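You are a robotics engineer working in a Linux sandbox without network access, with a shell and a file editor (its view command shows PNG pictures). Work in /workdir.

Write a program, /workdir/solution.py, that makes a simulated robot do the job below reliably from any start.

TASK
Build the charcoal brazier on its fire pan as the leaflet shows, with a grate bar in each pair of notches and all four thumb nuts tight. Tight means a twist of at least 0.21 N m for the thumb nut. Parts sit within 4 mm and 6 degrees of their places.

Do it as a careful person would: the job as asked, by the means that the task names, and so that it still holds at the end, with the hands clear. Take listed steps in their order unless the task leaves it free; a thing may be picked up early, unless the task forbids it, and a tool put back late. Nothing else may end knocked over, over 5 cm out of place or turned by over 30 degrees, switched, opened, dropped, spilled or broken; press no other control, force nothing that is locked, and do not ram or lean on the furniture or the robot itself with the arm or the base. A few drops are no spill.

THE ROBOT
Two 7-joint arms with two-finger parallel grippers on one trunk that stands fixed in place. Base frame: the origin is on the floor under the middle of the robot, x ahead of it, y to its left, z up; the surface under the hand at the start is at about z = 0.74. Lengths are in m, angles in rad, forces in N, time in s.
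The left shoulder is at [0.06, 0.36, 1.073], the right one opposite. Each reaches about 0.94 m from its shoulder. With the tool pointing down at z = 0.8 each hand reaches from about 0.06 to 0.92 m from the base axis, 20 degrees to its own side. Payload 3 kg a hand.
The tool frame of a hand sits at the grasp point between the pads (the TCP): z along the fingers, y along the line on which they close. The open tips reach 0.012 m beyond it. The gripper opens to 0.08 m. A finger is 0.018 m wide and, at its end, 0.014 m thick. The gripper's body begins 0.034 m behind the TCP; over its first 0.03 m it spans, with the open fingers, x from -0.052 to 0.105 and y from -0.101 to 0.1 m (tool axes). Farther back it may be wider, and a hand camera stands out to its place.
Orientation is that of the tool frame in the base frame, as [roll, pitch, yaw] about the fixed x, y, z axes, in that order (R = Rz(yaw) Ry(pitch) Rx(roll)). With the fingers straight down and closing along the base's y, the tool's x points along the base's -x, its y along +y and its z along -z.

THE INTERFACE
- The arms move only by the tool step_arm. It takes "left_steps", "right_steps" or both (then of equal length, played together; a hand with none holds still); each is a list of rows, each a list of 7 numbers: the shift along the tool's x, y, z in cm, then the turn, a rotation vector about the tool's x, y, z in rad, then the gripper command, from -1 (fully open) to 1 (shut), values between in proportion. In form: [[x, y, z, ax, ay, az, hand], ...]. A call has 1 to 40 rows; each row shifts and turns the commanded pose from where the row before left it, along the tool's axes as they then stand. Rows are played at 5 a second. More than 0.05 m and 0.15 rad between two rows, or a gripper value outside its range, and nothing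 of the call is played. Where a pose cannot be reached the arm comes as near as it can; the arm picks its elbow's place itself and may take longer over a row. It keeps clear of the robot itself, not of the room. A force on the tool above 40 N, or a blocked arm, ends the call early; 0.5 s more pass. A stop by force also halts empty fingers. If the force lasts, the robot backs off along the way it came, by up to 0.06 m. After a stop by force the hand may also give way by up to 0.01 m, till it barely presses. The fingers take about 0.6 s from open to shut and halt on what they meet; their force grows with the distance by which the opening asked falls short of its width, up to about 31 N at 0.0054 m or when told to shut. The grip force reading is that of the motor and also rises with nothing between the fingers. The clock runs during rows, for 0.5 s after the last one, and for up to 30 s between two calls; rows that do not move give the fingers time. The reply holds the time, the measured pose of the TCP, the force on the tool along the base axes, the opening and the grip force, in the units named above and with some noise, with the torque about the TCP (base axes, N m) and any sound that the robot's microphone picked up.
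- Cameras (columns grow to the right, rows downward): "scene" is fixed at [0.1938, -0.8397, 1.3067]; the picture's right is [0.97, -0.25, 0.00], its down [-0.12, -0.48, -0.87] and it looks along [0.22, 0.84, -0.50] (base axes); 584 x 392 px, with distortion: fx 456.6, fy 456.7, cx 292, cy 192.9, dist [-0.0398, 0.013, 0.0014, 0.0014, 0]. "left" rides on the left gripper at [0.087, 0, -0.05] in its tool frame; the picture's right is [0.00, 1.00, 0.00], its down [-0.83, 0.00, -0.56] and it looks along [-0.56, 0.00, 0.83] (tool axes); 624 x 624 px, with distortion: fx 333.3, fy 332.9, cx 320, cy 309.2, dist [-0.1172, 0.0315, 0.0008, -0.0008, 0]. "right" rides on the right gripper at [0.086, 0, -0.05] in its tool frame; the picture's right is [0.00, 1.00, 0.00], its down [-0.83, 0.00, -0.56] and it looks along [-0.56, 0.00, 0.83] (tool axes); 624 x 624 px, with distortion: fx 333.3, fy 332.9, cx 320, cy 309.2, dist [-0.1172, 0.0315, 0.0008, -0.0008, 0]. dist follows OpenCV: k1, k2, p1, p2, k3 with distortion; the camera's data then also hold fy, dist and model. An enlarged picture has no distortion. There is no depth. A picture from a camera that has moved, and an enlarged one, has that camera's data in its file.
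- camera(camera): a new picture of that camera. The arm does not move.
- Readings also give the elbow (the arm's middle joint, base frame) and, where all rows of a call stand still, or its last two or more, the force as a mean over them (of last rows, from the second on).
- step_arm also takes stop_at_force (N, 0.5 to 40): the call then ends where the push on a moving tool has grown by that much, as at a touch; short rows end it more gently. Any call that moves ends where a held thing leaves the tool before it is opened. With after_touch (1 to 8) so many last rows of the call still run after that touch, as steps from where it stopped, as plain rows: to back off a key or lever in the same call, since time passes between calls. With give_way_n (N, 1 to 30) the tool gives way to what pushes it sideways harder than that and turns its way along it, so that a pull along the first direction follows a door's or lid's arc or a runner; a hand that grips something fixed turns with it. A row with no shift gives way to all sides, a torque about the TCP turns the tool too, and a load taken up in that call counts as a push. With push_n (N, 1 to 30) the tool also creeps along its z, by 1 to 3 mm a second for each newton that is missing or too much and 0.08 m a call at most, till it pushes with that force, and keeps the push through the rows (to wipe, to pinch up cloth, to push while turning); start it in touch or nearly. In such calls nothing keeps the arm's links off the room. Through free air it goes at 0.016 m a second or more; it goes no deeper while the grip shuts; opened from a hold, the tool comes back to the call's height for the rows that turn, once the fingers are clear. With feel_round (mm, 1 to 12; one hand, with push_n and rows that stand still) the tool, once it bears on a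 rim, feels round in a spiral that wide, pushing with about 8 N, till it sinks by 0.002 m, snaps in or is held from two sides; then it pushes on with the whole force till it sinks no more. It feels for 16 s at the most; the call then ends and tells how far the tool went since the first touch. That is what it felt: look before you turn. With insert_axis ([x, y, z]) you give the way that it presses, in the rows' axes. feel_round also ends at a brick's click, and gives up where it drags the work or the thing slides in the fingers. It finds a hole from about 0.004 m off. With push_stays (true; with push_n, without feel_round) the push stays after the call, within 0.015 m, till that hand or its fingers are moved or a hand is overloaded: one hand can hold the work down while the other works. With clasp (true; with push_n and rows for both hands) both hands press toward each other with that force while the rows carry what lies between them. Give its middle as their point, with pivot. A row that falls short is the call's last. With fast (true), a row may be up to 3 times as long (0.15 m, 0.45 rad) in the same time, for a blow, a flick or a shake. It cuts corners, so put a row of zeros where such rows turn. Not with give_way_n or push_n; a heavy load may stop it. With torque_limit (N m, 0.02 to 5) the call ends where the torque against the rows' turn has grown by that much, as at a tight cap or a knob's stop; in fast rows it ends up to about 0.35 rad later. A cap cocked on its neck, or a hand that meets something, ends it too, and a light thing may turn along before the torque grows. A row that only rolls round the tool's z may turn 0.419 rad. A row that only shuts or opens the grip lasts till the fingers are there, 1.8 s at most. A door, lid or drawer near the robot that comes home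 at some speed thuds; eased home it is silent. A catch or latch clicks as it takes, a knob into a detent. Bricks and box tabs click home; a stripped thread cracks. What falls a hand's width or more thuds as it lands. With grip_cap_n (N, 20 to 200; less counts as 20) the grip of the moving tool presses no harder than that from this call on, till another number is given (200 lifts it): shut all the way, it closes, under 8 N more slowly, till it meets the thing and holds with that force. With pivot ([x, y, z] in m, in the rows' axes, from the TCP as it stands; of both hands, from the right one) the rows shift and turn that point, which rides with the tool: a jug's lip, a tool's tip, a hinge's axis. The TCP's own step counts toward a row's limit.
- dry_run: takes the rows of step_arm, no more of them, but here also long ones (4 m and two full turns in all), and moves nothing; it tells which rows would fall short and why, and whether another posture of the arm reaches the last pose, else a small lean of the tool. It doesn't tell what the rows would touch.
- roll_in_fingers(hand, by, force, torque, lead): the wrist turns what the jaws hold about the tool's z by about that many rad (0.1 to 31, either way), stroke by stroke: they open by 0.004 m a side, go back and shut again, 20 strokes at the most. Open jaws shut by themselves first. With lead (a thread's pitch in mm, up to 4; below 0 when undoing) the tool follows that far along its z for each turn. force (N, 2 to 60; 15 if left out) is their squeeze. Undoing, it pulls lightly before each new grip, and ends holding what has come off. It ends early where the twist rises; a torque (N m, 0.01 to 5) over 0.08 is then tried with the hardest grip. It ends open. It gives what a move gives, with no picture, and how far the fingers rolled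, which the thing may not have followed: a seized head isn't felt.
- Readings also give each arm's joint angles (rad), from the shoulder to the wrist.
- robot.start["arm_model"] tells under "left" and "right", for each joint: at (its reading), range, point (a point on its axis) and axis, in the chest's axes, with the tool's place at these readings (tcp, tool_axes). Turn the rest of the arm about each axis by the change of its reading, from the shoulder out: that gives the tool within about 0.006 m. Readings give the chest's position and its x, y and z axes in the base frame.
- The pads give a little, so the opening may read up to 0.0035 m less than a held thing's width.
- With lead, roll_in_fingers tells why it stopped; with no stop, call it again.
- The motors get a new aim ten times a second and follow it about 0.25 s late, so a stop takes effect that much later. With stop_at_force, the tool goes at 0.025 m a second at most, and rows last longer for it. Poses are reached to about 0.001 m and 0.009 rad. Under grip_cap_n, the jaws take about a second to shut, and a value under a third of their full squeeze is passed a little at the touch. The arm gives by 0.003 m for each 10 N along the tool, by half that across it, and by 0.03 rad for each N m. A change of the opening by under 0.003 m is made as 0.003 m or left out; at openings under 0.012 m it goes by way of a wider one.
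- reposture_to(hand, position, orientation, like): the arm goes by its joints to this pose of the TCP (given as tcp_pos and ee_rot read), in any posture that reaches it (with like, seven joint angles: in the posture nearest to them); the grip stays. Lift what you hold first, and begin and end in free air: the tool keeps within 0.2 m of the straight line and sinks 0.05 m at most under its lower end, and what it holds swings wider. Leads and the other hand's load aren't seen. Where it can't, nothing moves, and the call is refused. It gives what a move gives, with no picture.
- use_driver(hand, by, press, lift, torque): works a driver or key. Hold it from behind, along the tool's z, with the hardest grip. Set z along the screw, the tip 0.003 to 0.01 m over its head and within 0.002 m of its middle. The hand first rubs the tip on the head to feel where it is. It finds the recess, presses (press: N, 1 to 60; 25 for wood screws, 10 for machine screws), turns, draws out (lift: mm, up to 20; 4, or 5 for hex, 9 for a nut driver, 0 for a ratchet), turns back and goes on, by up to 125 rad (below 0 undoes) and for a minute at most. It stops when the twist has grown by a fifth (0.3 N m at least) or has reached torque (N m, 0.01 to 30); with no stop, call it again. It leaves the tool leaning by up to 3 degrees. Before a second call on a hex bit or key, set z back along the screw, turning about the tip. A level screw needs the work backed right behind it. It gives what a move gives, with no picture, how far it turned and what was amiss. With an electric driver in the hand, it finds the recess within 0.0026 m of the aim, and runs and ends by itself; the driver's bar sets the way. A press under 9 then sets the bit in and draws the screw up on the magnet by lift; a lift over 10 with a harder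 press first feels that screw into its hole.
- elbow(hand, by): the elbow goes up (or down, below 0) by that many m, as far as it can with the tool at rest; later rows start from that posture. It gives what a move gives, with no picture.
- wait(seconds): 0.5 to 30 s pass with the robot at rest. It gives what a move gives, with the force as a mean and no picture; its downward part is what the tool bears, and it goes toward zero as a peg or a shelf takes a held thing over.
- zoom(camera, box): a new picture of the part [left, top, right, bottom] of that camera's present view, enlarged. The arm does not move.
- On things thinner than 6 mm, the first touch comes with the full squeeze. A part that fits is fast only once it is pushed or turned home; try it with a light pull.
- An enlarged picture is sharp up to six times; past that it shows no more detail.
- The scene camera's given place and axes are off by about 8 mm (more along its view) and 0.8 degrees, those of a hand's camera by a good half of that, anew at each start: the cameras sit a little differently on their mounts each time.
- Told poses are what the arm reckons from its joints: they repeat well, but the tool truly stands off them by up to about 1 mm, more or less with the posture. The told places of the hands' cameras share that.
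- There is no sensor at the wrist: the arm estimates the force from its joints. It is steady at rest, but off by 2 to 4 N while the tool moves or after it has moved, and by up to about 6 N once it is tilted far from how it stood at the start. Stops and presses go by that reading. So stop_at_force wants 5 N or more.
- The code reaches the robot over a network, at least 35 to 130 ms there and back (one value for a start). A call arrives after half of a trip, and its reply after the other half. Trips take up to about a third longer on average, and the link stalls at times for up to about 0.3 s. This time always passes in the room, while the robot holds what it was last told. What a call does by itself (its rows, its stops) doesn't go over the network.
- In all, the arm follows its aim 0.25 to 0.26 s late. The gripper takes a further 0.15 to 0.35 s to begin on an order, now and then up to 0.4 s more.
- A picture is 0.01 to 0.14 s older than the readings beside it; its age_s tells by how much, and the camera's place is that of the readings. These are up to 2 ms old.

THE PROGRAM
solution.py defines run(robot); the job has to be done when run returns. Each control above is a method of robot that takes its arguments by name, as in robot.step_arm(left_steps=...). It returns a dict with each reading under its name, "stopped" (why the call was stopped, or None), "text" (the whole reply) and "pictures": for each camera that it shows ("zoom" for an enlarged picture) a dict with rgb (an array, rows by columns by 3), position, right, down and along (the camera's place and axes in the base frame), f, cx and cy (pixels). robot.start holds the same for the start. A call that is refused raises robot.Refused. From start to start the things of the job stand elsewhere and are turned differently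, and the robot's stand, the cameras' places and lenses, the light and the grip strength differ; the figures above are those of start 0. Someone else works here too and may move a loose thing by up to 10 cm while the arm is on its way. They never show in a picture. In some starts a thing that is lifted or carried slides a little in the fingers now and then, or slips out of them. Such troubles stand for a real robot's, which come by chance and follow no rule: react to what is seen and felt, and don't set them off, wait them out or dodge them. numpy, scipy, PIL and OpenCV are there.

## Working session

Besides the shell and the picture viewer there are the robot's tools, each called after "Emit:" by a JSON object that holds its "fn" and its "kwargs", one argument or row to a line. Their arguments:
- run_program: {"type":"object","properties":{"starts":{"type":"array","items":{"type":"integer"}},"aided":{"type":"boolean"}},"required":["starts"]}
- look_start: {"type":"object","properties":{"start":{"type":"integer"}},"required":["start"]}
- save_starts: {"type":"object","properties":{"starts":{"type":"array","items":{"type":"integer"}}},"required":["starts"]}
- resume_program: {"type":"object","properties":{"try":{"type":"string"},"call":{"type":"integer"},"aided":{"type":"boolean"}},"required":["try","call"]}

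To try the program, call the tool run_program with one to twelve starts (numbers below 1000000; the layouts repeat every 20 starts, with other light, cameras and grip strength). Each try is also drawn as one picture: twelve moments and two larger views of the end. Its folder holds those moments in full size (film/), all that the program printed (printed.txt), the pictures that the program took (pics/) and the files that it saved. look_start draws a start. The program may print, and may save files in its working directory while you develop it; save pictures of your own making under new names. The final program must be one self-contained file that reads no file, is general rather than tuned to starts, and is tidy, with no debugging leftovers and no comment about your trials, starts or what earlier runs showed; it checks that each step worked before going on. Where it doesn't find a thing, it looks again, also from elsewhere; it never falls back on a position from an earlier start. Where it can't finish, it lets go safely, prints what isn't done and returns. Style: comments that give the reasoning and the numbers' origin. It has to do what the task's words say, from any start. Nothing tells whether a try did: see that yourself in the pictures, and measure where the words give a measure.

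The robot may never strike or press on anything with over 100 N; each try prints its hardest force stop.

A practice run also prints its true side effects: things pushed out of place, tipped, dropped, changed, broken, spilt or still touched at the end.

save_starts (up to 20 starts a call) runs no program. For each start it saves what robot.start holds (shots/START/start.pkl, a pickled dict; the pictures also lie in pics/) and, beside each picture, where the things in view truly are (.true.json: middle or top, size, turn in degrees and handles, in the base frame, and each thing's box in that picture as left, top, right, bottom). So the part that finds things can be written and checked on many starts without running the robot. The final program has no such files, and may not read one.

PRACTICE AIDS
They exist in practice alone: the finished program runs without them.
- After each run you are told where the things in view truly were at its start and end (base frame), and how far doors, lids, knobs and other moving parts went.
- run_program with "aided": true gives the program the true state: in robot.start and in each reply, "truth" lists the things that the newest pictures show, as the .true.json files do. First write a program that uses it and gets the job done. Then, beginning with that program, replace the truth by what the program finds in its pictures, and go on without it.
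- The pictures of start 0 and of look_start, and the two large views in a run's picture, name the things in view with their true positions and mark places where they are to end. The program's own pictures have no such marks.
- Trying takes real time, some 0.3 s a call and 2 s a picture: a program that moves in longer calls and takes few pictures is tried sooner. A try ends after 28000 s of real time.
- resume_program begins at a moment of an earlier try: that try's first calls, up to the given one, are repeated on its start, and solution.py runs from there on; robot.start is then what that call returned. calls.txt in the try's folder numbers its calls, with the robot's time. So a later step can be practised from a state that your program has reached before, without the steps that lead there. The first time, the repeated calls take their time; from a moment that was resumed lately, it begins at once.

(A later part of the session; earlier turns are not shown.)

Emit:
{"fn": "run_program", "kwargs": {
  "starts": [204,215,200,201,202,207,208,209,217,218,219,224],
  "aided": true
}}

```text
start 204: the program ran to its end; ended at 2412 s after 1270 calls; force stops 0; side effects: none; picture: runs/042_start204/film.png
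truly, at the start (base frame, m): grooved post middle [0.312, -0.047, 0.785], turned 172.0 degrees; grate bar middle [0.223, 0.329, 0.748], turned -86.0 degrees; grooved post middle [0.261, -0.038, 0.785], turned 156.0 degrees; grate bar middle [0.282, 0.478, 0.748], turned -88.0 degrees; grooved post middle [0.249, 0.04, 0.785], turned 54.0 degrees; grate bar middle [0.335, 0.468, 0.748], turned -88.0 degrees; grooved post middle [0.416, -0.268, 0.785], turned -62.0 degrees; grate bar middle [0.38, 0.438, 0.748], turned -87.0 degrees; vented wind plate middle [0.508, -0.132, 0.791], turned -114.0 degrees; notched side plate middle [0.426, -0.095, 0.791], turned -114.0 degrees; top rail middle [0.435, 0.573, 0.744], turned -88.0 degrees; vented wind plate middle [0.549, -0.151, 0.791], turned -114.0 degrees; notched side plate middle [0.467, -0.114, 0.791], turned -114.0 degrees; top rail middle [0.637, 0.548, 0.744], turned -22.0 degrees; thumb nut middle [0.479, 0.374, 0.747], turned -45.0 degrees; thumb nut middle [0.33, -0.233, 0.747], turned -57.0 degrees
truly, at the end (base frame, m): grooved post middle [0.494, 0.044, 0.809], turned -180.0 degrees; grate bar middle [0.339, 0.161, 0.845], turned 89.0 degrees; grooved post middle [0.303, 0.045, 0.809], turned 180.0 degrees; grate bar middle [0.379, 0.16, 0.845], turned -90.0 degrees; grooved post middle [0.304, 0.275, 0.809], turned -1.0 degrees; grate bar middle [0.419, 0.159, 0.845], turned -91.0 degrees; grooved post middle [0.495, 0.274, 0.809], turned 0.0 degrees; grate bar middle [0.459, 0.16, 0.845], turned -90.0 degrees; vented wind plate middle [0.494, 0.159, 0.807], turned -90.0 degrees; notched side plate middle [0.4, 0.274, 0.807], turned 0.0 degrees; top rail middle [0.399, 0.044, 0.858], turned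 0.0 degrees; vented wind plate middle [0.303, 0.16, 0.807], turned -90.0 degrees; notched side plate middle [0.399, 0.045, 0.807], turned 0.0 degrees; top rail middle [0.399, 0.274, 0.858], turned -1.0 degrees; thumb nut middle [0.495, 0.274, 0.869], turned -22.0 degrees; thumb nut middle [0.305, 0.275, 0.869], turned -35.0 degrees
END 18

start 215: the program ran to its end; ended at 2520 s after 1472 calls; force stops 0; side effects: none; picture: runs/042_start215/film.png
truly, at the start (base frame, m): grooved post middle [0.618, -0.097, 0.785], turned -132.0 degrees; grate bar middle [0.264, 0.411, 0.748], turned -91.0 degrees; grooved post middle [0.717, -0.163, 0.785], turned 130.0 degrees; grate bar middle [0.335, 0.412, 0.748], turned -95.0 degrees; grooved post middle [0.304, -0.208, 0.785], turned -79.0 degrees; grate bar middle [0.394, 0.438, 0.748], turned -92.0 degrees; grooved post middle [0.495, -0.379, 0.785], turned -76.0 degrees; grate bar middle [0.445, 0.419, 0.748], turned -86.0 degrees; vented wind plate middle [0.498, -0.206, 0.791], turned -78.0 degrees; notched side plate middle [0.41, -0.225, 0.791], turned -78.0 degrees; top rail middle [0.496, 0.434, 0.744], turned 91.0 degrees; vented wind plate middle [0.542, -0.197, 0.791], turned -78.0 degrees; notched side plate middle [0.454, -0.215, 0.791], turned -78.0 degrees; top rail middle [0.563, 0.396, 0.744], turned -83.0 degrees; thumb nut middle [0.633, 0.303, 0.747], turned -171.0 degrees; thumb nut middle [0.285, -0.106, 0.747], turned -33.0 degrees
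truly, at the end (base frame, m): grooved post middle [0.544, -0.005, 0.809], turned -179.0 degrees; grate bar middle [0.389, 0.11, 0.845], turned 90.0 degrees; grooved post middle [0.354, -0.005, 0.809], turned -179.0 degrees; grate bar middle [0.43, 0.11, 0.845], turned -90.0 degrees; grooved post middle [0.545, 0.225, 0.809], turned -90.0 degrees; grate bar middle [0.469, 0.11, 0.845], turned -90.0 degrees; grooved post middle [0.354, 0.225, 0.809], turned -88.0 degrees; grate bar middle [0.509, 0.11, 0.845], turned -90.0 degrees; vented wind plate middle [0.544, 0.11, 0.807], turned -90.0 degrees; notched side plate middle [0.45, 0.226, 0.807], turned 0.0 degrees; top rail middle [0.449, 0.224, 0.858], turned 180.0 degrees; vented wind plate middle [0.354, 0.11, 0.807], turned -90.0 degrees; notched side plate middle [0.449, -0.005, 0.807], turned 180.0 degrees; top rail middle [0.449, -0.005, 0.858], turned 0.0 degrees; thumb nut middle [0.354, -0.005, 0.869], turned -172.0 degrees; thumb nut middle [0.544, 0.224, 0.869], turned -33.0 degrees
Setback: the vented wind plate slipped out of the fingers.
Setback: the left arm could not reach where it was sent.
Setback: the thumb nut slipped out of the fingers.
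END 18

start 200: the program ran to its end; ended at 3606 s after 2063 calls; force stops 0; side effects: none; picture: runs/042_start200/film.png
truly, at the start (base frame, m): grooved post middle [0.567, 0.14, 0.785], turned 36.0 degrees; grate bar middle [0.229, 0.398, 0.748], turned -96.0 degrees; grooved post middle [0.301, -0.309, 0.785], turned -7.0 degrees; grate bar middle [0.291, 0.395, 0.748], turned -95.0 degrees; grooved post middle [0.252, -0.365, 0.785], turned 140.0 degrees; grate bar middle [0.352, 0.353, 0.748], turned -90.0 degrees; grooved post middle [0.335, -0.214, 0.785], turned -68.0 degrees; grate bar middle [0.394, 0.363, 0.748], turned -89.0 degrees; vented wind plate middle [0.498, -0.237, 0.791], turned -81.0 degrees; notched side plate middle [0.409, -0.25, 0.791], turned -81.0 degrees; top rail middle [0.443, 0.331, 0.744], turned -94.0 degrees; vented wind plate middle [0.543, -0.23, 0.791], turned -81.0 degrees; notched side plate middle [0.454, -0.243, 0.791], turned -81.0 degrees; top rail middle [0.513, 0.37, 0.744], turned -79.0 degrees; thumb nut middle [0.572, 0.034, 0.747], turned 57.0 degrees; thumb nut middle [0.335, -0.141, 0.747], turned 145.0 degrees
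truly, at the end (base frame, m): grooved post middle [0.494, 0.175, 0.809], turned 0.0 degrees; grate bar middle [0.38, 0.06, 0.845], turned 90.0 degrees; grooved post middle [0.494, -0.056, 0.809], turned 0.0 degrees; grate bar middle [0.339, 0.06, 0.845], turned 90.0 degrees; grooved post middle [0.304, -0.055, 0.809], turned -89.0 degrees; grate bar middle [0.46, 0.06, 0.845], turned -90.0 degrees; grooved post middle [0.304, 0.176, 0.809], turned 0.0 degrees; grate bar middle [0.42, 0.06, 0.845], turned -90.0 degrees; vented wind plate middle [0.304, 0.059, 0.807], turned -90.0 degrees; notched side plate middle [0.399, -0.055, 0.807], turned 180.0 degrees; top rail middle [0.399, -0.055, 0.858], turned 180.0 degrees; vented wind plate middle [0.494, 0.06, 0.807], turned -90.0 degrees; notched side plate middle [0.4, 0.175, 0.807], turned 0.0 degrees; top rail middle [0.4, 0.174, 0.858], turned 0.0 degrees; thumb nut middle [0.495, 0.175, 0.869], turned 82.0 degrees; thumb nut middle [0.305, 0.175, 0.869], turned 149.0 degrees
Setback: the left arm could not reach where it was sent.
Setback: the left arm could not reach where it was sent.
Setback: the thumb nut slipped out of the fingers.
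Setback: the thumb nut slipped out of the fingers.
Setback: no thumb nut was found that can be taken.
Setback: no thumb nut was found that can be taken.
Setback: no thumb nut was found that can be taken.
Setback: no thumb nut was found that can be taken.
Setback: no thumb nut was found that can be taken.
Setback: no thumb nut was found that can be taken.
Setback: no thumb nut was found that can be taken.
Setback: no thumb nut was found that can be taken.
Setback: no thumb nut was found that can be taken.
Setback: no thumb nut was found that can be taken.
Setback: no thumb nut was found that can be taken.
Setback: no thumb nut was found that can be taken.
FAILED
END 17

start 201: the program ran to its end; ended at 2160 s after 1233 calls; force stops 0; side effects: none; picture: runs/042_start201/film.png
truly, at the start (base frame, m): grooved post middle [0.4, -0.129, 0.785], turned -32.0 degrees; grate bar middle [0.293, 0.426, 0.748], turned -84.0 degrees; grooved post middle [0.393, -0.263, 0.785], turned 95.0 degrees; grate bar middle [0.338, 0.405, 0.748], turned -90.0 degrees; grooved post middle [0.406, -0.36, 0.785], turned -45.0 degrees; grate bar middle [0.387, 0.39, 0.748], turned 93.0 degrees; grooved post middle [0.313, -0.241, 0.785], turned -63.0 degrees; grate bar middle [0.43, 0.422, 0.748], turned -88.0 degrees; vented wind plate middle [0.556, -0.218, 0.791], turned -89.0 degrees; notched side plate middle [0.466, -0.219, 0.791], turned -89.0 degrees; top rail middle [0.478, 0.408, 0.744], turned -94.0 degrees; vented wind plate middle [0.601, -0.218, 0.791], turned -89.0 degrees; notched side plate middle [0.511, -0.218, 0.791], turned -89.0 degrees; top rail middle [0.654, 0.467, 0.744], turned 142.0 degrees; thumb nut middle [0.602, 0.273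, 0.747], turned -60.0 degrees; thumb nut middle [0.327, -0.345, 0.747], turned -171.0 degrees
truly, at the end (base frame, m): grooved post middle [0.545, 0.225, 0.809], turned 0.0 degrees; grate bar middle [0.39, 0.11, 0.845], turned -90.0 degrees; grooved post middle [0.543, -0.005, 0.809], turned 89.0 degrees; grate bar middle [0.429, 0.11, 0.845], turned -90.0 degrees; grooved post middle [0.353, -0.006, 0.809], turned 1.0 degrees; grate bar middle [0.469, 0.11, 0.845], turned 90.0 degrees; grooved post middle [0.354, 0.225, 0.809], turned 1.0 degrees; grate bar middle [0.51, 0.109, 0.845], turned -90.0 degrees; vented wind plate middle [0.544, 0.11, 0.807], turned -90.0 degrees; notched side plate middle [0.449, 0.224, 0.807], turned 0.0 degrees; top rail middle [0.448, -0.005, 0.858], turned 0.0 degrees; vented wind plate middle [0.354, 0.11, 0.807], turned -90.0 degrees; notched side plate middle [0.449, -0.005, 0.807], turned -180.0 degrees; top rail middle [0.449, 0.224, 0.858], turned 180.0 degrees; thumb nut middle [0.544, -0.006, 0.869], turned 123.0 degrees; thumb nut middle [0.354, -0.005, 0.869], turned -167.0 degrees
END 18

start 202: the program ran to its end; ended at 2013 s after 1462 calls; force stops 0; side effects: none; picture: runs/042_start202/film.png
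truly, at the start (base frame, m): grooved post middle [0.337, -0.088, 0.785], turned -106.0 degrees; grate bar middle [0.35, 0.335, 0.748], turned -92.0 degrees; grooved post middle [0.413, -0.272, 0.785], turned 150.0 degrees; grate bar middle [0.388, 0.31, 0.748], turned -90.0 degrees; grooved post middle [0.41, -0.398, 0.785], turned -93.0 degrees; grate bar middle [0.435, 0.292, 0.748], turned -95.0 degrees; grooved post middle [0.412, -0.331, 0.785], turned -23.0 degrees; grate bar middle [0.497, 0.341, 0.748], turned -93.0 degrees; vented wind plate middle [0.587, -0.276, 0.791], turned -80.0 degrees; notched side plate middle [0.499, -0.292, 0.791], turned -80.0 degrees; top rail middle [0.547, 0.311, 0.744], turned -91.0 degrees; vented wind plate middle [0.632, -0.268, 0.791], turned -80.0 degrees; notched side plate middle [0.543, -0.284, 0.791], turned -80.0 degrees; top rail middle [0.617, 0.414, 0.744], turned -86.0 degrees; thumb nut middle [0.787, 0.329, 0.747], turned -12.0 degrees; thumb nut middle [0.531, -0.16, 0.747], turned 148.0 degrees
truly, at the end (base frame, m): grooved post middle [0.596, 0.124, 0.809], turned 180.0 degrees; grate bar middle [0.35, 0.335, 0.748], turned -92.0 degrees; grooved post middle [0.405, 0.126, 0.809], turned -180.0 degrees; grate bar middle [0.388, 0.31, 0.748], turned -90.0 degrees; grooved post middle [0.404, -0.104, 0.809], turned 0.0 degrees; grate bar middle [0.435, 0.292, 0.748], turned -95.0 degrees; grooved post middle [0.595, -0.106, 0.809], turned 0.0 degrees; grate bar middle [0.497, 0.341, 0.748], turned -93.0 degrees; vented wind plate middle [0.595, 0.009, 0.807], turned -90.0 degrees; notched side plate middle [0.508, -0.29, 0.791], turned -80.0 degrees; top rail middle [0.547, 0.311, 0.744], turned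 -91.0 degrees; vented wind plate middle [0.635, -0.268, 0.791], turned -80.0 degrees; notched side plate middle [0.553, -0.282, 0.791], turned -80.0 degrees; top rail middle [0.617, 0.414, 0.744], turned -86.0 degrees; thumb nut middle [0.787, 0.329, 0.747], turned -12.0 degrees; thumb nut middle [0.531, -0.16, 0.747], turned 148.0 degrees
Setback: the vented wind plate slipped out of the fingers.
Setback: the vented wind plate slipped out of the fingers.
Setback: the vented wind plate is no longer where it was.
Setback: the vented wind plate is no longer where it was.
Setback: the vented wind plate is no longer where it was.
Setback: the vented wind plate is no longer where it was.
Setback: no vented wind plate was found that can be taken.
Setback: no vented wind plate was found that can be taken.
Setback: the vented wind plate is no longer where it was.
Setback: the vented wind plate is no longer where it was.
Setback: the vented wind plate is no longer where it was.
Setback: the vented wind plate is no longer where it was.
FAILED
END 5

start 207: the program ran to its end; ended at 2368 s after 1279 calls; force stops 0; side effects: none; picture: runs/042_start207/film.png
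truly, at the start (base frame, m): grooved post middle [0.313, -0.106, 0.785], turned -143.0 degrees; grate bar middle [0.277, 0.419, 0.748], turned -99.0 degrees; grooved post middle [0.397, -0.1, 0.785], turned -41.0 degrees; grate bar middle [0.338, 0.438, 0.748], turned -92.0 degrees; grooved post middle [0.529, -0.35, 0.785], turned -8.0 degrees; grate bar middle [0.377, 0.431, 0.748], turned -92.0 degrees; grooved post middle [0.41, -0.205, 0.785], turned -152.0 degrees; grate bar middle [0.437, 0.388, 0.748], turned -91.0 degrees; vented wind plate middle [0.572, -0.178, 0.791], turned -75.0 degrees; notched side plate middle [0.485, -0.201, 0.791], turned -75.0 degrees; top rail middle [0.488, 0.46, 0.744], turned -84.0 degrees; vented wind plate middle [0.616, -0.167, 0.791], turned -75.0 degrees; notched side plate middle [0.529, -0.19, 0.791], turned -75.0 degrees; top rail middle [0.561, 0.398, 0.744], turned -89.0 degrees; thumb nut middle [0.612, 0.304, 0.747], turned -12.0 degrees; thumb nut middle [0.412, -0.274, 0.747], turned -179.0 degrees
truly, at the end (base frame, m): grooved post middle [0.545, 0.224, 0.809], turned -89.0 degrees; grate bar middle [0.389, 0.11, 0.845], turned 90.0 degrees; grooved post middle [0.544, -0.005, 0.809], turned -90.0 degrees; grate bar middle [0.429, 0.109, 0.845], turned -90.0 degrees; grooved post middle [0.355, 0.226, 0.809], turned 0.0 degrees; grate bar middle [0.469, 0.11, 0.845], turned -90.0 degrees; grooved post middle [0.353, -0.005, 0.809], turned -91.0 degrees; grate bar middle [0.509, 0.109, 0.845], turned -90.0 degrees; vented wind plate middle [0.544, 0.109, 0.807], turned -90.0 degrees; notched side plate middle [0.45, 0.224, 0.807], turned -1.0 degrees; top rail middle [0.448, -0.005, 0.858], turned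 0.0 degrees; vented wind plate middle [0.354, 0.111, 0.807], turned -90.0 degrees; notched side plate middle [0.448, -0.005, 0.807], turned -180.0 degrees; top rail middle [0.449, 0.225, 0.858], turned 0.0 degrees; thumb nut middle [0.543, -0.005, 0.869], turned -122.0 degrees; thumb nut middle [0.354, 0.225, 0.869], turned -131.0 degrees
Setback: the grate bar is no longer where it was.
END 18

start 208: the program ran to its end; ended at 2341 s after 1244 calls; force stops 2, the hardest at 40 N; side effects: none; picture: runs/042_start208/film.png
truly, at the start (base frame, m): grooved post middle [0.415, -0.207, 0.785], turned 125.0 degrees; grate bar middle [0.339, 0.314, 0.748], turned -89.0 degrees; grooved post middle [0.434, -0.459, 0.785], turned 117.0 degrees; grate bar middle [0.381, 0.329, 0.748], turned -90.0 degrees; grooved post middle [0.461, -0.377, 0.785], turned 169.0 degrees; grate bar middle [0.42, 0.348, 0.748], turned -90.0 degrees; grooved post middle [0.327, -0.305, 0.785], turned 152.0 degrees; grate bar middle [0.476, 0.295, 0.748], turned -93.0 degrees; vented wind plate middle [0.6, -0.297, 0.791], turned -89.0 degrees; notched side plate middle [0.51, -0.298, 0.791], turned -89.0 degrees; top rail middle [0.555, 0.346, 0.744], turned -77.0 degrees; vented wind plate middle [0.645, -0.296, 0.791], turned -89.0 degrees; notched side plate middle [0.555, -0.297, 0.791], turned -89.0 degrees; top rail middle [0.801, 0.316, 0.744], turned -166.0 degrees; thumb nut middle [0.672, 0.18, 0.747], turned 148.0 degrees; thumb nut middle [0.358, -0.17, 0.747], turned -39.0 degrees
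truly, at the end (base frame, m): grooved post middle [0.595, 0.125, 0.809], turned 90.0 degrees; grate bar middle [0.479, 0.01, 0.845], turned -90.0 degrees; grooved post middle [0.595, -0.104, 0.809], turned 179.0 degrees; grate bar middle [0.439, 0.011, 0.845], turned -90.0 degrees; grooved post middle [0.405, -0.105, 0.809], turned -91.0 degrees; grate bar middle [0.519, 0.01, 0.845], turned -90.0 degrees; grooved post middle [0.405, 0.125, 0.809], turned -179.0 degrees; grate bar middle [0.56, 0.009, 0.845], turned -90.0 degrees; vented wind plate middle [0.595, 0.011, 0.807], turned -90.0 degrees; notched side plate middle [0.499, 0.125, 0.807], turned 0.0 degrees; top rail middle [0.499, 0.125, 0.858], turned 0.0 degrees; vented wind plate middle [0.405, 0.01, 0.807], turned -90.0 degrees; notched side plate middle [0.499, -0.105, 0.807], turned -180.0 degrees; top rail middle [0.5, -0.105, 0.858], turned 0.0 degrees; thumb nut middle [0.594, 0.125, 0.869], turned 147.0 degrees; thumb nut middle [0.404, -0.105, 0.869], turned -15.0 degrees
END 18

start 209: the program ran to its end; ended at 2632 s after 1809 calls; force stops 0; side effects: none; picture: runs/042_start209/film.png
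truly, at the start (base frame, m): grooved post middle [0.447, -0.385, 0.785], turned 76.0 degrees; grate bar middle [0.285, 0.333, 0.748], turned -89.0 degrees; grooved post middle [0.509, -0.446, 0.785], turned 139.0 degrees; grate bar middle [0.331, 0.285, 0.748], turned -94.0 degrees; grooved post middle [0.36, -0.237, 0.785], turned -110.0 degrees; grate bar middle [0.383, 0.331, 0.748], turned -89.0 degrees; grooved post middle [0.375, -0.289, 0.785], turned -157.0 degrees; grate bar middle [0.427, 0.324, 0.748], turned -90.0 degrees; vented wind plate middle [0.584, -0.274, 0.791], turned -88.0 degrees; notched side plate middle [0.494, -0.277, 0.791], turned -88.0 degrees; top rail middle [0.498, 0.337, 0.744], turned -89.0 degrees; vented wind plate middle [0.629, -0.273, 0.791], turned -88.0 degrees; notched side plate middle [0.539, -0.276, 0.791], turned -88.0 degrees; top rail middle [0.557, 0.34, 0.744], turned -88.0 degrees; thumb nut middle [0.666, 0.156, 0.747], turned 89.0 degrees; thumb nut middle [0.337, -0.374, 0.747], turned 153.0 degrees
truly, at the end (base frame, m): grooved post middle [0.545, -0.104, 0.809], turned 91.0 degrees; grate bar middle [0.285, 0.333, 0.748], turned -89.0 degrees; grooved post middle [0.355, 0.124, 0.809], turned -179.0 degrees; grate bar middle [0.331, 0.285, 0.748], turned -94.0 degrees; grooved post middle [0.545, 0.126, 0.809], turned -90.0 degrees; grate bar middle [0.383, 0.331, 0.748], turned -89.0 degrees; grooved post middle [0.355, -0.105, 0.809], turned -88.0 degrees; grate bar middle [0.427, 0.324, 0.748], turned -90.0 degrees; vented wind plate middle [0.412, 0.008, 0.765], turned -90.0 degrees; notched side plate middle [0.494, -0.277, 0.791], turned -88.0 degrees; top rail middle [0.498, 0.337, 0.744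], turned -89.0 degrees; vented wind plate middle [0.545, 0.01, 0.807], turned -90.0 degrees; notched side plate middle [0.539, -0.276, 0.791], turned -88.0 degrees; top rail middle [0.557, 0.34, 0.744], turned -88.0 degrees; thumb nut middle [0.666, 0.156, 0.747], turned 89.0 degrees; thumb nut middle [0.337, -0.374, 0.747], turned 153.0 degrees
Setback: the thumb nut slipped out of the fingers.
Setback: the post slipped out of the fingers.
Setback: the vented wind plate slipped out of the fingers.
Setback: the vented wind plate is no longer where it was.
Setback: the vented wind plate is no longer where it was.
Setback: the vented wind plate is no longer where it was.
Setback: the vented wind plate is no longer where it was.
Setback: the vented wind plate is no longer where it was.
Setback: no vented wind plate was found that can be taken.
Setback: no vented wind plate was found that can be taken.
Setback: the vented wind plate is no longer where it was.
Setback: the vented wind plate is no longer where it was.
Setback: the vented wind plate is no longer where it was.
Setback: the vented wind plate is no longer where it was.
Setback: no vented wind plate was found that can be taken.
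Setback: no vented wind plate was found that can be taken.
FAILED
END 5

start 217: the program ran to its end; ended at 2370 s after 1283 calls; force stops 0; side effects: none; picture: runs/042_start217/film.png
truly, at the start (base frame, m): grooved post middle [0.382, -0.113, 0.785], turned 47.0 degrees; grate bar middle [0.28, 0.444, 0.748], turned -94.0 degrees; grooved post middle [0.271, -0.027, 0.785], turned 37.0 degrees; grate bar middle [0.336, 0.452, 0.748], turned -95.0 degrees; grooved post middle [0.576, -0.057, 0.785], turned 152.0 degrees; grate bar middle [0.397, 0.387, 0.748], turned -90.0 degrees; grooved post middle [0.364, -0.374, 0.785], turned 149.0 degrees; grate bar middle [0.444, 0.393, 0.748], turned -90.0 degrees; vented wind plate middle [0.556, -0.212, 0.791], turned -105.0 degrees; notched side plate middle [0.469, -0.188, 0.791], turned -105.0 degrees; top rail middle [0.487, 0.41, 0.744], turned -90.0 degrees; vented wind plate middle [0.599, -0.224, 0.791], turned -105.0 degrees; notched side plate middle [0.512, -0.2, 0.791], turned -105.0 degrees; top rail middle [0.742, 0.433, 0.744], turned -131.0 degrees; thumb nut middle [0.667, 0.075, 0.747], turned -85.0 degrees; thumb nut middle [0.277, 0.151, 0.747], turned -163.0 degrees
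truly, at the end (base frame, m): grooved post middle [0.544, 0.224, 0.809], turned 90.0 degrees; grate bar middle [0.389, 0.11, 0.845], turned 90.0 degrees; grooved post middle [0.354, 0.225, 0.809], turned 90.0 degrees; grate bar middle [0.47, 0.109, 0.845], turned -90.0 degrees; grooved post middle [0.543, -0.006, 0.809], turned 90.0 degrees; grate bar middle [0.509, 0.109, 0.845], turned -90.0 degrees; grooved post middle [0.354, -0.005, 0.809], turned -180.0 degrees; grate bar middle [0.43, 0.109, 0.845], turned -90.0 degrees; vented wind plate middle [0.354, 0.111, 0.807], turned -90.0 degrees; notched side plate middle [0.449, -0.005, 0.807], turned 180.0 degrees; top rail middle [0.449, -0.006, 0.858], turned 0.0 degrees; vented wind plate middle [0.544, 0.109, 0.807], turned -90.0 degrees; notched side plate middle [0.449, 0.225, 0.807], turned 0.0 degrees; top rail middle [0.45, 0.225, 0.858], turned 180.0 degrees; thumb nut middle [0.544, -0.006, 0.869], turned 171.0 degrees; thumb nut middle [0.354, -0.005, 0.869], turned -90.0 degrees
Setback: the grate bar is no longer where it was.
END 18

start 218: the program ran to its end; ended at 2198 s after 1247 calls; force stops 0; side effects: none; picture: runs/042_start218/film.png
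truly, at the start (base frame, m): grooved post middle [0.559, -0.344, 0.785], turned -85.0 degrees; grate bar middle [0.288, 0.413, 0.748], turned -90.0 degrees; grooved post middle [0.3, 0.061, 0.785], turned 156.0 degrees; grate bar middle [0.344, 0.439, 0.748], turned -87.0 degrees; grooved post middle [0.34, -0.193, 0.785], turned -53.0 degrees; grate bar middle [0.391, 0.413, 0.748], turned -93.0 degrees; grooved post middle [0.64, -0.052, 0.785], turned 54.0 degrees; grate bar middle [0.434, 0.41, 0.748], turned -90.0 degrees; vented wind plate middle [0.516, -0.146, 0.791], turned -102.0 degrees; notched side plate middle [0.428, -0.127, 0.791], turned -102.0 degrees; top rail middle [0.487, 0.412, 0.744], turned -83.0 degrees; vented wind plate middle [0.56, -0.155, 0.791], turned -102.0 degrees; notched side plate middle [0.472, -0.137, 0.791], turned -102.0 degrees; top rail middle [0.564, 0.413, 0.744], turned -87.0 degrees; thumb nut middle [0.623, 0.446, 0.747], turned -7.0 degrees; thumb nut middle [0.403, -0.291, 0.747], turned -113.0 degrees
truly, at the end (base frame, m): grooved post middle [0.354, 0.225, 0.809], turned -90.0 degrees; grate bar middle [0.389, 0.11, 0.845], turned -90.0 degrees; grooved post middle [0.544, -0.005, 0.809], turned 90.0 degrees; grate bar middle [0.429, 0.11, 0.845], turned -90.0 degrees; grooved post middle [0.544, 0.225, 0.809], turned 1.0 degrees; grate bar middle [0.47, 0.11, 0.845], turned -90.0 degrees; grooved post middle [0.354, -0.005, 0.809], turned -1.0 degrees; grate bar middle [0.509, 0.11, 0.845], turned -90.0 degrees; vented wind plate middle [0.354, 0.11, 0.807], turned -90.0 degrees; notched side plate middle [0.449, -0.005, 0.807], turned 0.0 degrees; top rail middle [0.449, -0.005, 0.858], turned 0.0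 degrees; vented wind plate middle [0.545, 0.11, 0.807], turned -90.0 degrees; notched side plate middle [0.449, 0.225, 0.807], turned 0.0 degrees; top rail middle [0.449, 0.225, 0.858], turned 0.0 degrees; thumb nut middle [0.544, -0.005, 0.869], turned -61.0 degrees; thumb nut middle [0.354, 0.225, 0.869], turned 95.0 degrees
Setback: the thumb nut is no longer where it was.
END 18

start 219: the program ran to its end; ended at 2488 s after 1309 calls; force stops 1, the hardest at 40 N; side effects: none; picture: runs/042_start219/film.png
truly, at the start (base frame, m): grooved post middle [0.598, 0.063, 0.785], turned 37.0 degrees; grate bar middle [0.277, 0.267, 0.748], turned -88.0 degrees; grooved post middle [0.413, -0.451, 0.785], turned -49.0 degrees; grate bar middle [0.322, 0.298, 0.748], turned 92.0 degrees; grooved post middle [0.627, -0.219, 0.785], turned 150.0 degrees; grate bar middle [0.37, 0.322, 0.748], turned -93.0 degrees; grooved post middle [0.621, -0.404, 0.785], turned 11.0 degrees; grate bar middle [0.426, 0.33, 0.748], turned -87.0 degrees; vented wind plate middle [0.49, -0.275, 0.791], turned -69.0 degrees; notched side plate middle [0.406, -0.308, 0.791], turned -69.0 degrees; top rail middle [0.498, 0.327, 0.744], turned -91.0 degrees; vented wind plate middle [0.531, -0.259, 0.791], turned -69.0 degrees; notched side plate middle [0.448, -0.292, 0.791], turned -69.0 degrees; top rail middle [0.563, 0.323, 0.744], turned -86.0 degrees; thumb nut middle [0.605, -0.088, 0.747], turned -164.0 degrees; thumb nut middle [0.296, -0.157, 0.747], turned 33.0 degrees
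truly, at the end (base frame, m): grooved post middle [0.355, -0.109, 0.809], turned 0.0 degrees; grate bar middle [0.508, 0.006, 0.845], turned -89.0 degrees; grooved post middle [0.545, -0.106, 0.809], turned 2.0 degrees; grate bar middle [0.468, 0.008, 0.845], turned 91.0 degrees; grooved post middle [0.351, 0.12, 0.809], turned -178.0 degrees; grate bar middle [0.428, 0.007, 0.845], turned -89.0 degrees; grooved post middle [0.542, 0.123, 0.809], turned 1.0 degrees; grate bar middle [0.388, 0.007, 0.845], turned -89.0 degrees; vented wind plate middle [0.354, 0.005, 0.807], turned -89.0 degrees; notched side plate middle [0.45, -0.108, 0.807], turned -179.0 degrees; top rail middle [0.446, 0.121, 0.858], turned 1.0 degrees; vented wind plate middle [0.544, 0.009, 0.807], turned -89.0 degrees; notched side plate middle [0.447, 0.122, 0.807], turned 1.0 degrees; top rail middle [0.45, -0.109, 0.858], turned -179.0 degrees; thumb nut middle [0.351, 0.12, 0.869], turned 147.0 degrees; thumb nut middle [0.355, -0.11, 0.869], turned -110.0 degrees
Setback: the post does not sit in its place.
END 18

start 224: the program ran to its end; ended at 2593 s after 1717 calls; force stops 0; side effects: none; picture: runs/042_start224/film.png
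truly, at the start (base frame, m): grooved post middle [0.312, -0.047, 0.785], turned 172.0 degrees; grate bar middle [0.223, 0.329, 0.748], turned -86.0 degrees; grooved post middle [0.261, -0.038, 0.785], turned 156.0 degrees; grate bar middle [0.282, 0.478, 0.748], turned -88.0 degrees; grooved post middle [0.249, 0.04, 0.785], turned 54.0 degrees; grate bar middle [0.335, 0.468, 0.748], turned -88.0 degrees; grooved post middle [0.416, -0.268, 0.785], turned -62.0 degrees; grate bar middle [0.38, 0.438, 0.748], turned -87.0 degrees; vented wind plate middle [0.508, -0.132, 0.791], turned -114.0 degrees; notched side plate middle [0.426, -0.095, 0.791], turned -114.0 degrees; top rail middle [0.435, 0.573, 0.744], turned -88.0 degrees; vented wind plate middle [0.549, -0.151, 0.791], turned -114.0 degrees; notched side plate middle [0.467, -0.114, 0.791], turned -114.0 degrees; top rail middle [0.637, 0.548, 0.744], turned -22.0 degrees; thumb nut middle [0.479, 0.374, 0.747], turned -45.0 degrees; thumb nut middle [0.33, -0.233, 0.747], turned -57.0 degrees
truly, at the end (base frame, m): grooved post middle [0.305, 0.275, 0.809], turned -179.0 degrees; grate bar middle [0.223, 0.329, 0.748], turned -86.0 degrees; grooved post middle [0.495, 0.044, 0.809], turned 179.0 degrees; grate bar middle [0.282, 0.478, 0.748], turned -88.0 degrees; grooved post middle [0.496, 0.275, 0.809], turned 1.0 degrees; grate bar middle [0.335, 0.468, 0.748], turned -88.0 degrees; grooved post middle [0.305, 0.045, 0.809], turned 89.0 degrees; grate bar middle [0.38, 0.438, 0.748], turned -87.0 degrees; vented wind plate middle [0.496, 0.161, 0.807], turned -90.0 degrees; notched side plate middle [0.402, 0.275, 0.807], turned 0.0 degrees; top rail middle [0.435, 0.573, 0.744], turned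 -88.0 degrees; vented wind plate middle [0.306, 0.16, 0.807], turned -90.0 degrees; notched side plate middle [0.479, -0.096, 0.791], turned -114.0 degrees; top rail middle [0.637, 0.548, 0.744], turned -22.0 degrees; thumb nut middle [0.479, 0.374, 0.747], turned -45.0 degrees; thumb nut middle [0.325, -0.234, 0.747], turned -56.0 degrees
Setback: the post slipped out of the fingers.
Setback: the post slipped out of the fingers.
Setback: the notched side plate is no longer where it was.
Setback: the notched side plate is no longer where it was.
Setback: the notched side plate is no longer where it was.
Setback: the notched side plate is no longer where it was.
Setback: no notched side plate was found that can be taken.
Setback: no notched side plate was found that can be taken.
Setback: the notched side plate is no longer where it was.
Setback: the notched side plate is no longer where it was.
Setback: the notched side plate is no longer where it was.
Setback: the notched side plate is no longer where it was.
Setback: no notched side plate was found that can be taken.
Setback: no notched side plate was found that can be taken.
FAILED
END 7
```

```bash
cd /workdir; for s in 202 224; do echo == $s; n=$(grep -n "checkpoint" runs/042_start$s/dbg.txt | tail -1 | cut -d: -f1); tail -n +$n runs/042_start$s/dbg.txt | grep -v "fit#.* inspect\|PRINT\|unwind\|measure_pan\|pick_for 0\|inspect \[" | sed 's/  */ /g; s/\[ /[/g; s/ [0-9]*s$//; s/update .*/update/' | cut -c1-190 | head -34; done
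```

```text
== 202
[399] checkpoint 5
[415] fit#69 relocate vented wind plate 0.76 [0.2 -0.1 -0. -0.1 0. 0. ]
[418] fit#70 relocate vented wind plate 0.71 [0. 0.1 -0. 0. 0. 0. ]
[420] fit#71 relocate vented wind plate 0.78 [-0. -0.1 -0. 0. 0. 0. ]
[424] step_arm right p [0.6357 -0.2845 0.8543] F [-1.1, -0.5, 0.1] w 0.0 | stopped in row 4 (right hand): the held thing left the tool; the commanded pose is now the measured one
[424] take TROUBLE the vented wind plate slipped out of the fingers
[431] ODD vented wind plate [0.635, -0.268, 0.791] -80.0 6
[461] fit#76 relocate rack 0.43 [-0. 0.3 0. 0.4 0. 0. ]
[461] fit#77 relocate rack 0.19 [-0. -0.2 0. 0. 0. 0. ]
[461] fit#78 relocate rack 0.19 [0.2 -0.2 0. -0.6 0. 0. ]
[461] fit#79 relocate rack 0.43 [-0.5 0.3 0. -0.2 0. 0. ]
[461] update
[487] reach_round True
[530] inspect None
[549] fit#100 relocate vented wind plate 0.40 [-0. -7.5 0. -0.2 0. 0. ]
[552] fit#101 relocate vented wind plate 0.74 [0. -0.5 0. 0.1 0. 0. ]
[554] fit#102 relocate vented wind plate 0.78 [0. -0. 0. -0.1 0. 0. ]
[558] step_arm right p [0.6435 -0.2846 0.8541] F [-1.4, 0.4, -1.0] w 0.0 | stopped in row 4 (right hand): the held thing left the tool; the commanded pose is now the measured one
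[558] take TROUBLE the vented wind plate slipped out of the fingers
[565] ODD notched side plate [0.508, -0.29, 0.791] -80.0 4
[565] ODD notched side plate [0.553, -0.282, 0.791] -80.0 4
[595] fit#107 relocate rack 0.28 [0.6 7. 0. -1.4 0. 0. ]
[595] fit#108 relocate rack 0.16 [1.2 -6.3 0. -1.5 0. 0. ]
[595] fit#109 relocate rack 0.14 [-2.7 1.4 0. 2.6 0. 0. ]
[595] fit#110 relocate rack 0.30 [0.9 4.4 0. -0. 0. 0. ]
[595] update
[637] inspect None
[653] fit#125 relocate vented wind plate 0.19 [0.1 7. 0. 3. 0. 0. ]
[653] take TROUBLE the vented wind plate is no longer where it was
[688] fit#130 relocate rack 0.31 [-0.4 1.2 0. 0.7 0. 0. ]
[688] fit#131 relocate rack 0.15 [0.2 1.4 0. 1.9 0. 0. ]
[688] fit#132 relocate rack 0.13 [3.2 -1.3 0. -0.1 0. 0. ]
[688] fit#133 relocate rack 0.30 [-1.7 3.1 0. 1.4 0. 0. ]
[688] update
== 224
[722] checkpoint 7
[738] fit#132 relocate notched side plate 0.06 [-0.8 -4.4 0. -2.4 0. 0. ]
[738] take TROUBLE the notched side plate is no longer where it was
[773] fit#137 relocate rack 0.40 [0.8 0.3 0. 0.9 0. 0. ]
[773] fit#138 relocate rack 0.37 [-1. 0.6 0. 0.1 0. 0. ]
[773] fit#139 relocate rack 0.34 [6.1 -4.3 0. -1.3 0. 0. ]
[773] fit#140 relocate rack 0.30 [-1.7 4.4 0. -2.4 0. 0. ]
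[773] fit#141 relocate rack 0.37 [-1.1 0.3 0. -0.4 0. 0. ]
[773] fit#142 relocate rack 0.41 [0.3 0.2 0. 0.2 0. 0. ]
[773] update
[815] inspect None
[834] fit#157 relocate notched side plate 0.03 [-8.2 7.3 -0. 1.7 0. 0. ]
[834] take TROUBLE the notched side plate is no longer where it was
[869] fit#162 relocate rack 0.45 [0.2 -1. 0. 0.6 0. 0. ]
[869] fit#163 relocate rack 0.39 [-1.4 1.3 0. -0.1 0. 0. ]
[869] fit#164 relocate rack 0.40 [5.8 -3.2 0. 3. 0. 0. ]
[869] fit#165 relocate rack 0.29 [4.6 4.3 0. 3. 0. 0. ]
[869] fit#166 relocate rack 0.38 [-0.1 -0.1 0. -0.2 0. 0. ]
[869] fit#167 relocate rack 0.46 [0.1 0.2 0. 0.2 0. 0. ]
[869] update
[911] inspect None
[929] fit#182 relocate notched side plate 0.02 [-8.2 6.8 0. 4.1 0. 0. ]
[929] take TROUBLE the notched side plate is no longer where it was
[964] fit#187 relocate rack 0.41 [-0.1 -0. 0. 0.1 0. 0. ]
[964] fit#188 relocate rack 0.36 [0.3 1. 0. -0.7 0. 0. ]
[964] fit#189 relocate rack 0.34 [-1.7 -3.1 0. 1.2 0. 0. ]
[964] fit#190 relocate rack 0.29 [3. 4.5 0. 2.7 0. 0. ]
[964] fit#191 relocate rack 0.36 [0.2 1.4 0. -0.1 0. 0. ]
[964] fit#192 relocate rack 0.41 [0.3 -0.1 0. 0.9 0. 0. ]
[964] update
[1006] inspect None
[1025] fit#207 relocate notched side plate 0.05 [0.3 -4.2 0. -4.2 0. 0. ]
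[1025] take TROUBLE the notched side plate is no longer where it was
[1060] fit#212 relocate rack 0.41 [-2.2 0. 0. -0.9 0. 0. ]
```

```bash
cd /workdir; for s in 209; do echo == $s; n=$(grep -n "checkpoint" runs/042_start$s/dbg.txt | tail -1 | cut -d: -f1); tail -n +$n runs/042_start$s/dbg.txt | grep -v "fit#.* inspect\|PRINT\|unwind\|measure_pan\|pick_for 0\|inspect \[" | sed 's/  */ /g; s/\[ /[/g; s/ [0-9]*s$//; s/update .*/update/' | cut -c1-190 | head -24; done; echo == 200;  n=$(grep -n "checkpoint" runs/042_start200/dbg.txt | tail -1 | cut -d: -f1); tail -n +$n runs/042_start200/dbg.txt | grep -v "fit#.* inspect\|PRINT\|unwind\|measure_pan\|pick_for 0\|inspect \[" | sed 's/  */ /g; s/\[ /[/g; s/ [0-9]*s$//' | cut -c1-190 | head -20; grep -h holds_fast runs/042_*/dbg.txt | sed 's/, /,/g' | awk '{print substr($3,1,1) $4}' | tr '\n' ' '
```

```text
== 209
[760] checkpoint 5
[776] fit#163 relocate vented wind plate 0.05 [-3.7 -1.8 0. -3. 0. 0. ]
[776] take TROUBLE the vented wind plate is no longer where it was
[811] fit#168 relocate rack 0.42 [-0.8 0. 0. -0. 0. 0. ]
[811] fit#169 relocate rack 0.22 [-0.3 0.5 0. -1.7 0. 0. ]
[811] fit#170 relocate rack 0.20 [5.8 0. 0. -0.1 0. 0. ]
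[811] fit#171 relocate rack 0.42 [-1.5 0.2 0. -0. 0. 0. ]
[811] update
[853] inspect None
[869] fit#186 relocate vented wind plate 0.06 [-8. 1.7 0. -3.6 0. 0. ]
[869] take TROUBLE the vented wind plate is no longer where it was
[904] fit#191 relocate rack 0.43 [0.5 -0.2 0. -0. 0. 0. ]
[904] fit#192 relocate rack 0.20 [5.9 -0. 0. -1.4 0. 0. ]
[904] fit#193 relocate rack 0.42 [-0.2 -0.1 0. 0. 0. 0. ]
[904] fit#194 relocate rack 0.20 [6. -1.1 0. -1.5 0. 0. ]
[904] fit#195 relocate rack 0.22 [-0.2 -0.2 0. -0.7 0. 0. ]
[904] fit#196 relocate rack 0.42 [-1. 0.1 0. -0. 0. 0. ]
[904] update
[946] inspect None
[950] dry choose left: row 4, 5, 6 (row 4: the arm is stretched; short by 0.004 m and 0.0 rad; another posture of the arm reaches the last pose)
[951] dry choose left: row 5, 6, 7 (row 5: the arm is stretched; short by 0.004 m and 0.0 rad; another posture of the arm reaches the last pose)
[969] fit#211 relocate vented wind plate 0.03 [7.8 -8.3 -0. -4.5 0. 0. ]
[969] take TROUBLE the vented wind plate is no longer where it was
[1004] fit#216 relocate rack 0.42 [0. 0.4 0. 0. 0. 0. ]
== 200
[1564] checkpoint 17
[1564] pick_for TROUBLE no thumb nut was found that can be taken
[1599] update []
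[1609] inspect None
[1609] pick_for TROUBLE no thumb nut was found that can be taken
[1644] update []
[1654] inspect None
[1654] pick_for TROUBLE no thumb nut was found that can be taken
[1689] update []
[1699] inspect None
[1699] pick_for TROUBLE no thumb nut was found that can be taken
[1734] update []
[1744] inspect None
[1744] pick_for TROUBLE no thumb nut was found that can be taken
[1779] update []
[1789] inspect None
[1789] pick_for TROUBLE no thumb nut was found that can be taken
[1824] update []
[1834] inspect None
[1834] pick_for TROUBLE no thumb nut was found that can be taken
T[4,4,4,0,0,0,4,8,4,0,0,0] T[8,8,8,4,4,4,8,8,8,8,4,4] T[8,8,8,4,4,4,8,8,8,4,4,4] T[4,4,4,4,0,0,0,4,4,4,0,-4] T[4,4,4,0,0,0,4,4,4,4,0,0] T[4,4,4,0,-4,0,4,4,4,0,-4,0] T[4,7,7,4,4,4,4,7,4,4,0,0] T[0,3,5,3,0,-2,0,3,5,4,0,-2] T[0,3,5,4,0,-2,-1,3,5,4,1,-1] T[2,5,7,7,4,1,1,4,7,7,5,1] T[0,3,5,4,0,-2,-1,2,5,4,1,-1] T[8,8,7,4,2,4,8,8,7,4,2,4] T[8,8,5,2,2,5,8,8,5,2,2,5] T[4,5,5,0,-1,0,4,5,5,0,-1,0] T[2,5,5,5,2,-1,0,4,5,5,2,-1] T[-1,2,5,5,2,-1,-1,-1,2,5,2,-1] T[2,5,5,5,5,2,2,5,5,5,5,2] T[-1,2,5,5,-1,-1,-1,2,2,5,2,-1] T[2,5,5,5,2,2,2,5,5,5,2,-1] T[7,7,4,1,1,1,4,7,7,4,1,1] T[1,1,7,7,7,1,1,1,4,7,7,1] T[4,7,4,1,-3,1,1,4,4,1,1,-3] T[1,1,7,7,4,1,1,1,7,7,4,1] T[6,9,11,8,4,3,6,9,11,8,4,3] T[3,6,8,4,1,1,3,6,8,4,1,1] T[4,8,6,3,1,1,4,8,6,3,1,1] T[9,11,8,4,3,6,9,11,8,4,3,6] T[6,10,10,6,3,3,6,10,10,6,3,3] T[6,6,6,-1,-1,3,6,6,6,3,-1,3] T[3,6,6,3,-1,-1,3,6,6,3,-1,-1] T[6,6,6,3,-1,-1,6,6,6,3,-1,-1] T[4,3,6,9,11,8,4,3,6,9,11,8] T[6,3,1,1,4,8,6,4,1,1,4,8] T[8,6,3,1,1,4,8,6,3,1,1,4] T[4,4,3,0,0,1,4,4,3,0,0,1] 
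```

```bash
cd /workdir; cat lv.py | head -20; grep -n "take .*plate\|relocate.*plate\|relocate rack\|ODD" runs/042_start224/dbg.txt | sed 's/  */ /g; s/\[ /[/g; s/ q .*//' | head -40 | cut -c1-120; grep -n "take .*plate\|TROUBLE\|ODD\|probe\|lower\|grip_anew" runs/042_start209/dbg.txt | sed 's/  */ /g; s/\[ /[/g; s/ q .*//' | sed -n '14,34p' | cut -c1-120
```

```text
import sys, pickle, cv2, numpy as np
def mont(ims,n,sz,out,labels=None):
    o=[]
    for i,im in enumerate(ims):
        if im.ndim==2: im=np.dstack([im]*3)
        h,w=im.shape[:2]; k=sz/max(h,w)
        im=cv2.resize(np.ascontiguousarray(im[:,:,::-1]),None,fx=k,fy=k,interpolation=cv2.INTER_AREA if k<1 else cv2.INTER_CUBIC)
        c=np.zeros((sz,sz,3),np.uint8); c[:im.shape[0],:im.shape[1]]=im[:sz,:sz]
        cv2.putText(c,labels[i] if labels else str(i),(3,14),0,0.45,(0,0,255),1); o.append(c)
    while len(o)%n: o.append(o[0]*0)
    cv2.imwrite(out,np.vstack([np.hstack(o[i:i+n]) for i in range(0,len(o),n)]))
if __name__=='__main__':
    L=pickle.load(open(sys.argv[1],'rb')); tag=sys.argv[2]
    S=[(i,l) for i,l in enumerate(L) if l['tag'].startswith(tag)]
    mont([l['rgb'] for i,l in S],int(sys.argv[3]),int(sys.argv[4]),sys.argv[5],[f"{i} {l['tag']}" for i,l in S])
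7:[124] fit#2 relocate rack 0.61 [0. 0.1 0. -0. 0. 0. ]
8:[124] fit#3 relocate rack 0.23 [-0. -0.4 0. 1.4 0. 0. ]
9:[124] fit#4 relocate rack 0.25 [6.1 0.4 0. 0.6 0. 0. ]
10:[124] fit#5 relocate rack 0.25 [2.8 4.7 0. 1.1 0. 0. ]
11:[124] fit#6 relocate rack 0.24 [-1.6 -0.5 0. 0.5 0. 0. ]
12:[124] fit#7 relocate rack 0.61 [0.2 0.4 0. 0. 0. 0. ]
13:[124] fit#8 relocate rack 0.07 [-3. 3.3 0. -0.2 0. 0. ]
14:[124] fit#9 relocate rack 0.08 [-1.6 6.3 0. 1.6 0. 0. ]
28:[154] ODD notched side plate [0.479, -0.096, 0.791] -114.0 6
31:[184] fit#20 relocate rack 0.49 [-0.4 0.3 0. -0.2 0. 0. ]
32:[184] fit#21 relocate rack 0.18 [-4.4 -0.4 0. 1.5 0. 0. ]
33:[184] fit#22 relocate rack 0.50 [-0.1 -0.1 0. 0. 0. 0. ]
34:[184] fit#23 relocate rack 0.18 [-2.7 -0.2 0. 2.2 0. 0. ]
35:[184] fit#24 relocate rack 0.18 [-1.3 -0.2 0. 1.4 0. 0. ]
36:[184] fit#25 relocate rack 0.50 [-1. -0.3 0. -0.5 0. 0. ]
97:[362] fit#59 relocate rack 0.53 [-0.2 -0.3 0. 0. 0. 0. ]
98:[362] fit#60 relocate rack 0.23 [-6.1 0.1 0. 0.8 0. 0. ]
99:[362] fit#61 relocate rack 0.53 [-0. -0. 0. 0.1 0. 0. ]
100:[362] fit#62 relocate rack 0.24 [-1.4 -0. 0. 0.7 0. 0. ]
101:[362] fit#63 relocate rack 0.23 [2.7 -0.3 0. 0.6 0. 0. ]
102:[362] fit#64 relocate rack 0.53 [0. 0.3 -0. -0.4 0. 0. ]
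128:[444] fit#77 relocate rack 0.51 [-0. 0.2 0. 0.1 0. 0. ]
129:[444] fit#78 relocate rack 0.18 [-4.6 -4.3 0. -3.2 0. 0. ]
130:[444] fit#79 relocate rack 0.51 [-0.1 0. 0. 0. 0. 0. ]
131:[444] fit#80 relocate rack 0.19 [2.9 -1.6 0. -3.1 0. 0. ]
132:[444] fit#81 relocate rack 0.19 [2.9 -2.9 0. -3.1 0. 0. ]
133:[444] fit#82 relocate rack 0.50 [-1. 0.4 0. -0.1 0. 0. ]
155:[512] fit#99 relocate vented wind plate 0.84 [-0.7 -0.1 0. 0.2 0. 0. ]
156:[515] fit#100 relocate vented wind plate 0.85 [-0. -0. 0. 0. 0. 0.]
157:[517] fit#101 relocate vented wind plate 0.80 [-0. -0. 0. -0. 0. 0.]
158:[521] take right vented wind plate [507.8 -133.2 65.6] w 0.0021 g 44.3 F [1.9 1.6 -2.7]
172:[600] fit#110 relocate vented wind plate 0.85 [-0.7 -0.2 0. 0.2 0. 0. ]
173:[603] fit#111 relocate vented wind plate 0.86 [-0. -0.2 0. 0. 0. 0. ]
174:[605] fit#112 relocate vented wind plate 0.85 [0. 0.3 0. -0.1 0. 0. ]
175:[609] take right vented wind plate [548.6 -151.9 65.6] w 0.0021 g 43.9 F [2.3 -0.8 -1.7]
188:[669] fit#121 relocate notched side plate 0.60 [1.1 -0.8 0. 0.2 0. 0. ]
189:[672] fit#122 relocate notched side plate 0.55 [0. -0.1 0. 0. 0. 0. ]
190:[674] fit#123 relocate notched side plate 0.61 [0. 0.2 0. -0. 0. 0. ]
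191:[678] take right notched side plate [427.2 -94.3 65.6] w 0.0021 g 43.9 F [2.7 -0.3 -0.5]
204:[738] fit#132 relocate notched side plate 0.06 [-0.8 -4.4 0. -2.4 0. 0. ]
212:[716] take right vented wind plate [629.4 -274.6 91.6] w 0.0022 g 34.4 F [0.2 -0.2 -3.6]
216:[747] probe 0 76.5 [0.8 -0.7 -1.7] 0s
217:[749] lower -0.1 [] [0.1 -0.2 -0.1 -0.3 -0.1 0.1] [-0.8 -2. 2.3] 0s
226:[776] take TROUBLE the vented wind plate is no longer where it was
255:[869] take TROUBLE the vented wind plate is no longer where it was
290:[969] take TROUBLE the vented wind plate is no longer where it was
335:[1076] take TROUBLE the vented wind plate is no longer where it was
370:[1185] pick_for TROUBLE no vented wind plate was found that can be taken
398:[1263] pick_for TROUBLE no vented wind plate was found that can be taken
428:[1359] take TROUBLE the vented wind plate is no longer where it was
457:[1452] take TROUBLE the vented wind plate is no longer where it was
488:[1545] take TROUBLE the vented wind plate is no longer where it was
521:[1645] take TROUBLE the vented wind plate is no longer where it was
552:[1727] pick_for TROUBLE no vented wind plate was found that can be taken
580:[1805] pick_for TROUBLE no vented wind plate was found that can be taken
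```

```bash
cd /workdir; cat > tmp/m1.py <<'EOF'
import cv2,numpy as np,sys
ims=[cv2.imread(f) for f in sys.argv[2:]]
H=420
ims=[cv2.resize(i,(int(i.shape[1]*H/i.shape[0]),H),interpolation=cv2.INTER_AREA) for i in ims]
rows=[];cur=[];w=0
for i in ims:
    if w+i.shape[1]>1700 and cur: rows.append(cur);cur=[];w=0
    cur.append(i);w+=i.shape[1]
rows.append(cur); W=max(sum(i.shape[1] for i in r) for r in rows)
cv2.imwrite(sys.argv[1],np.vstack([np.pad(np.hstack(r),((0,0),(0,W-sum(i.shape[1] for i in r)),(0,0))) for r in rows]))
EOF
./py tmp/m1.py tmp/a.jpg runs/042_start224/fit132.jpg runs/042_start224/fit157.jpg runs/042_start202/fit125.jpg runs/042_start202/fit100.jpg
```

```text
(no output)
```

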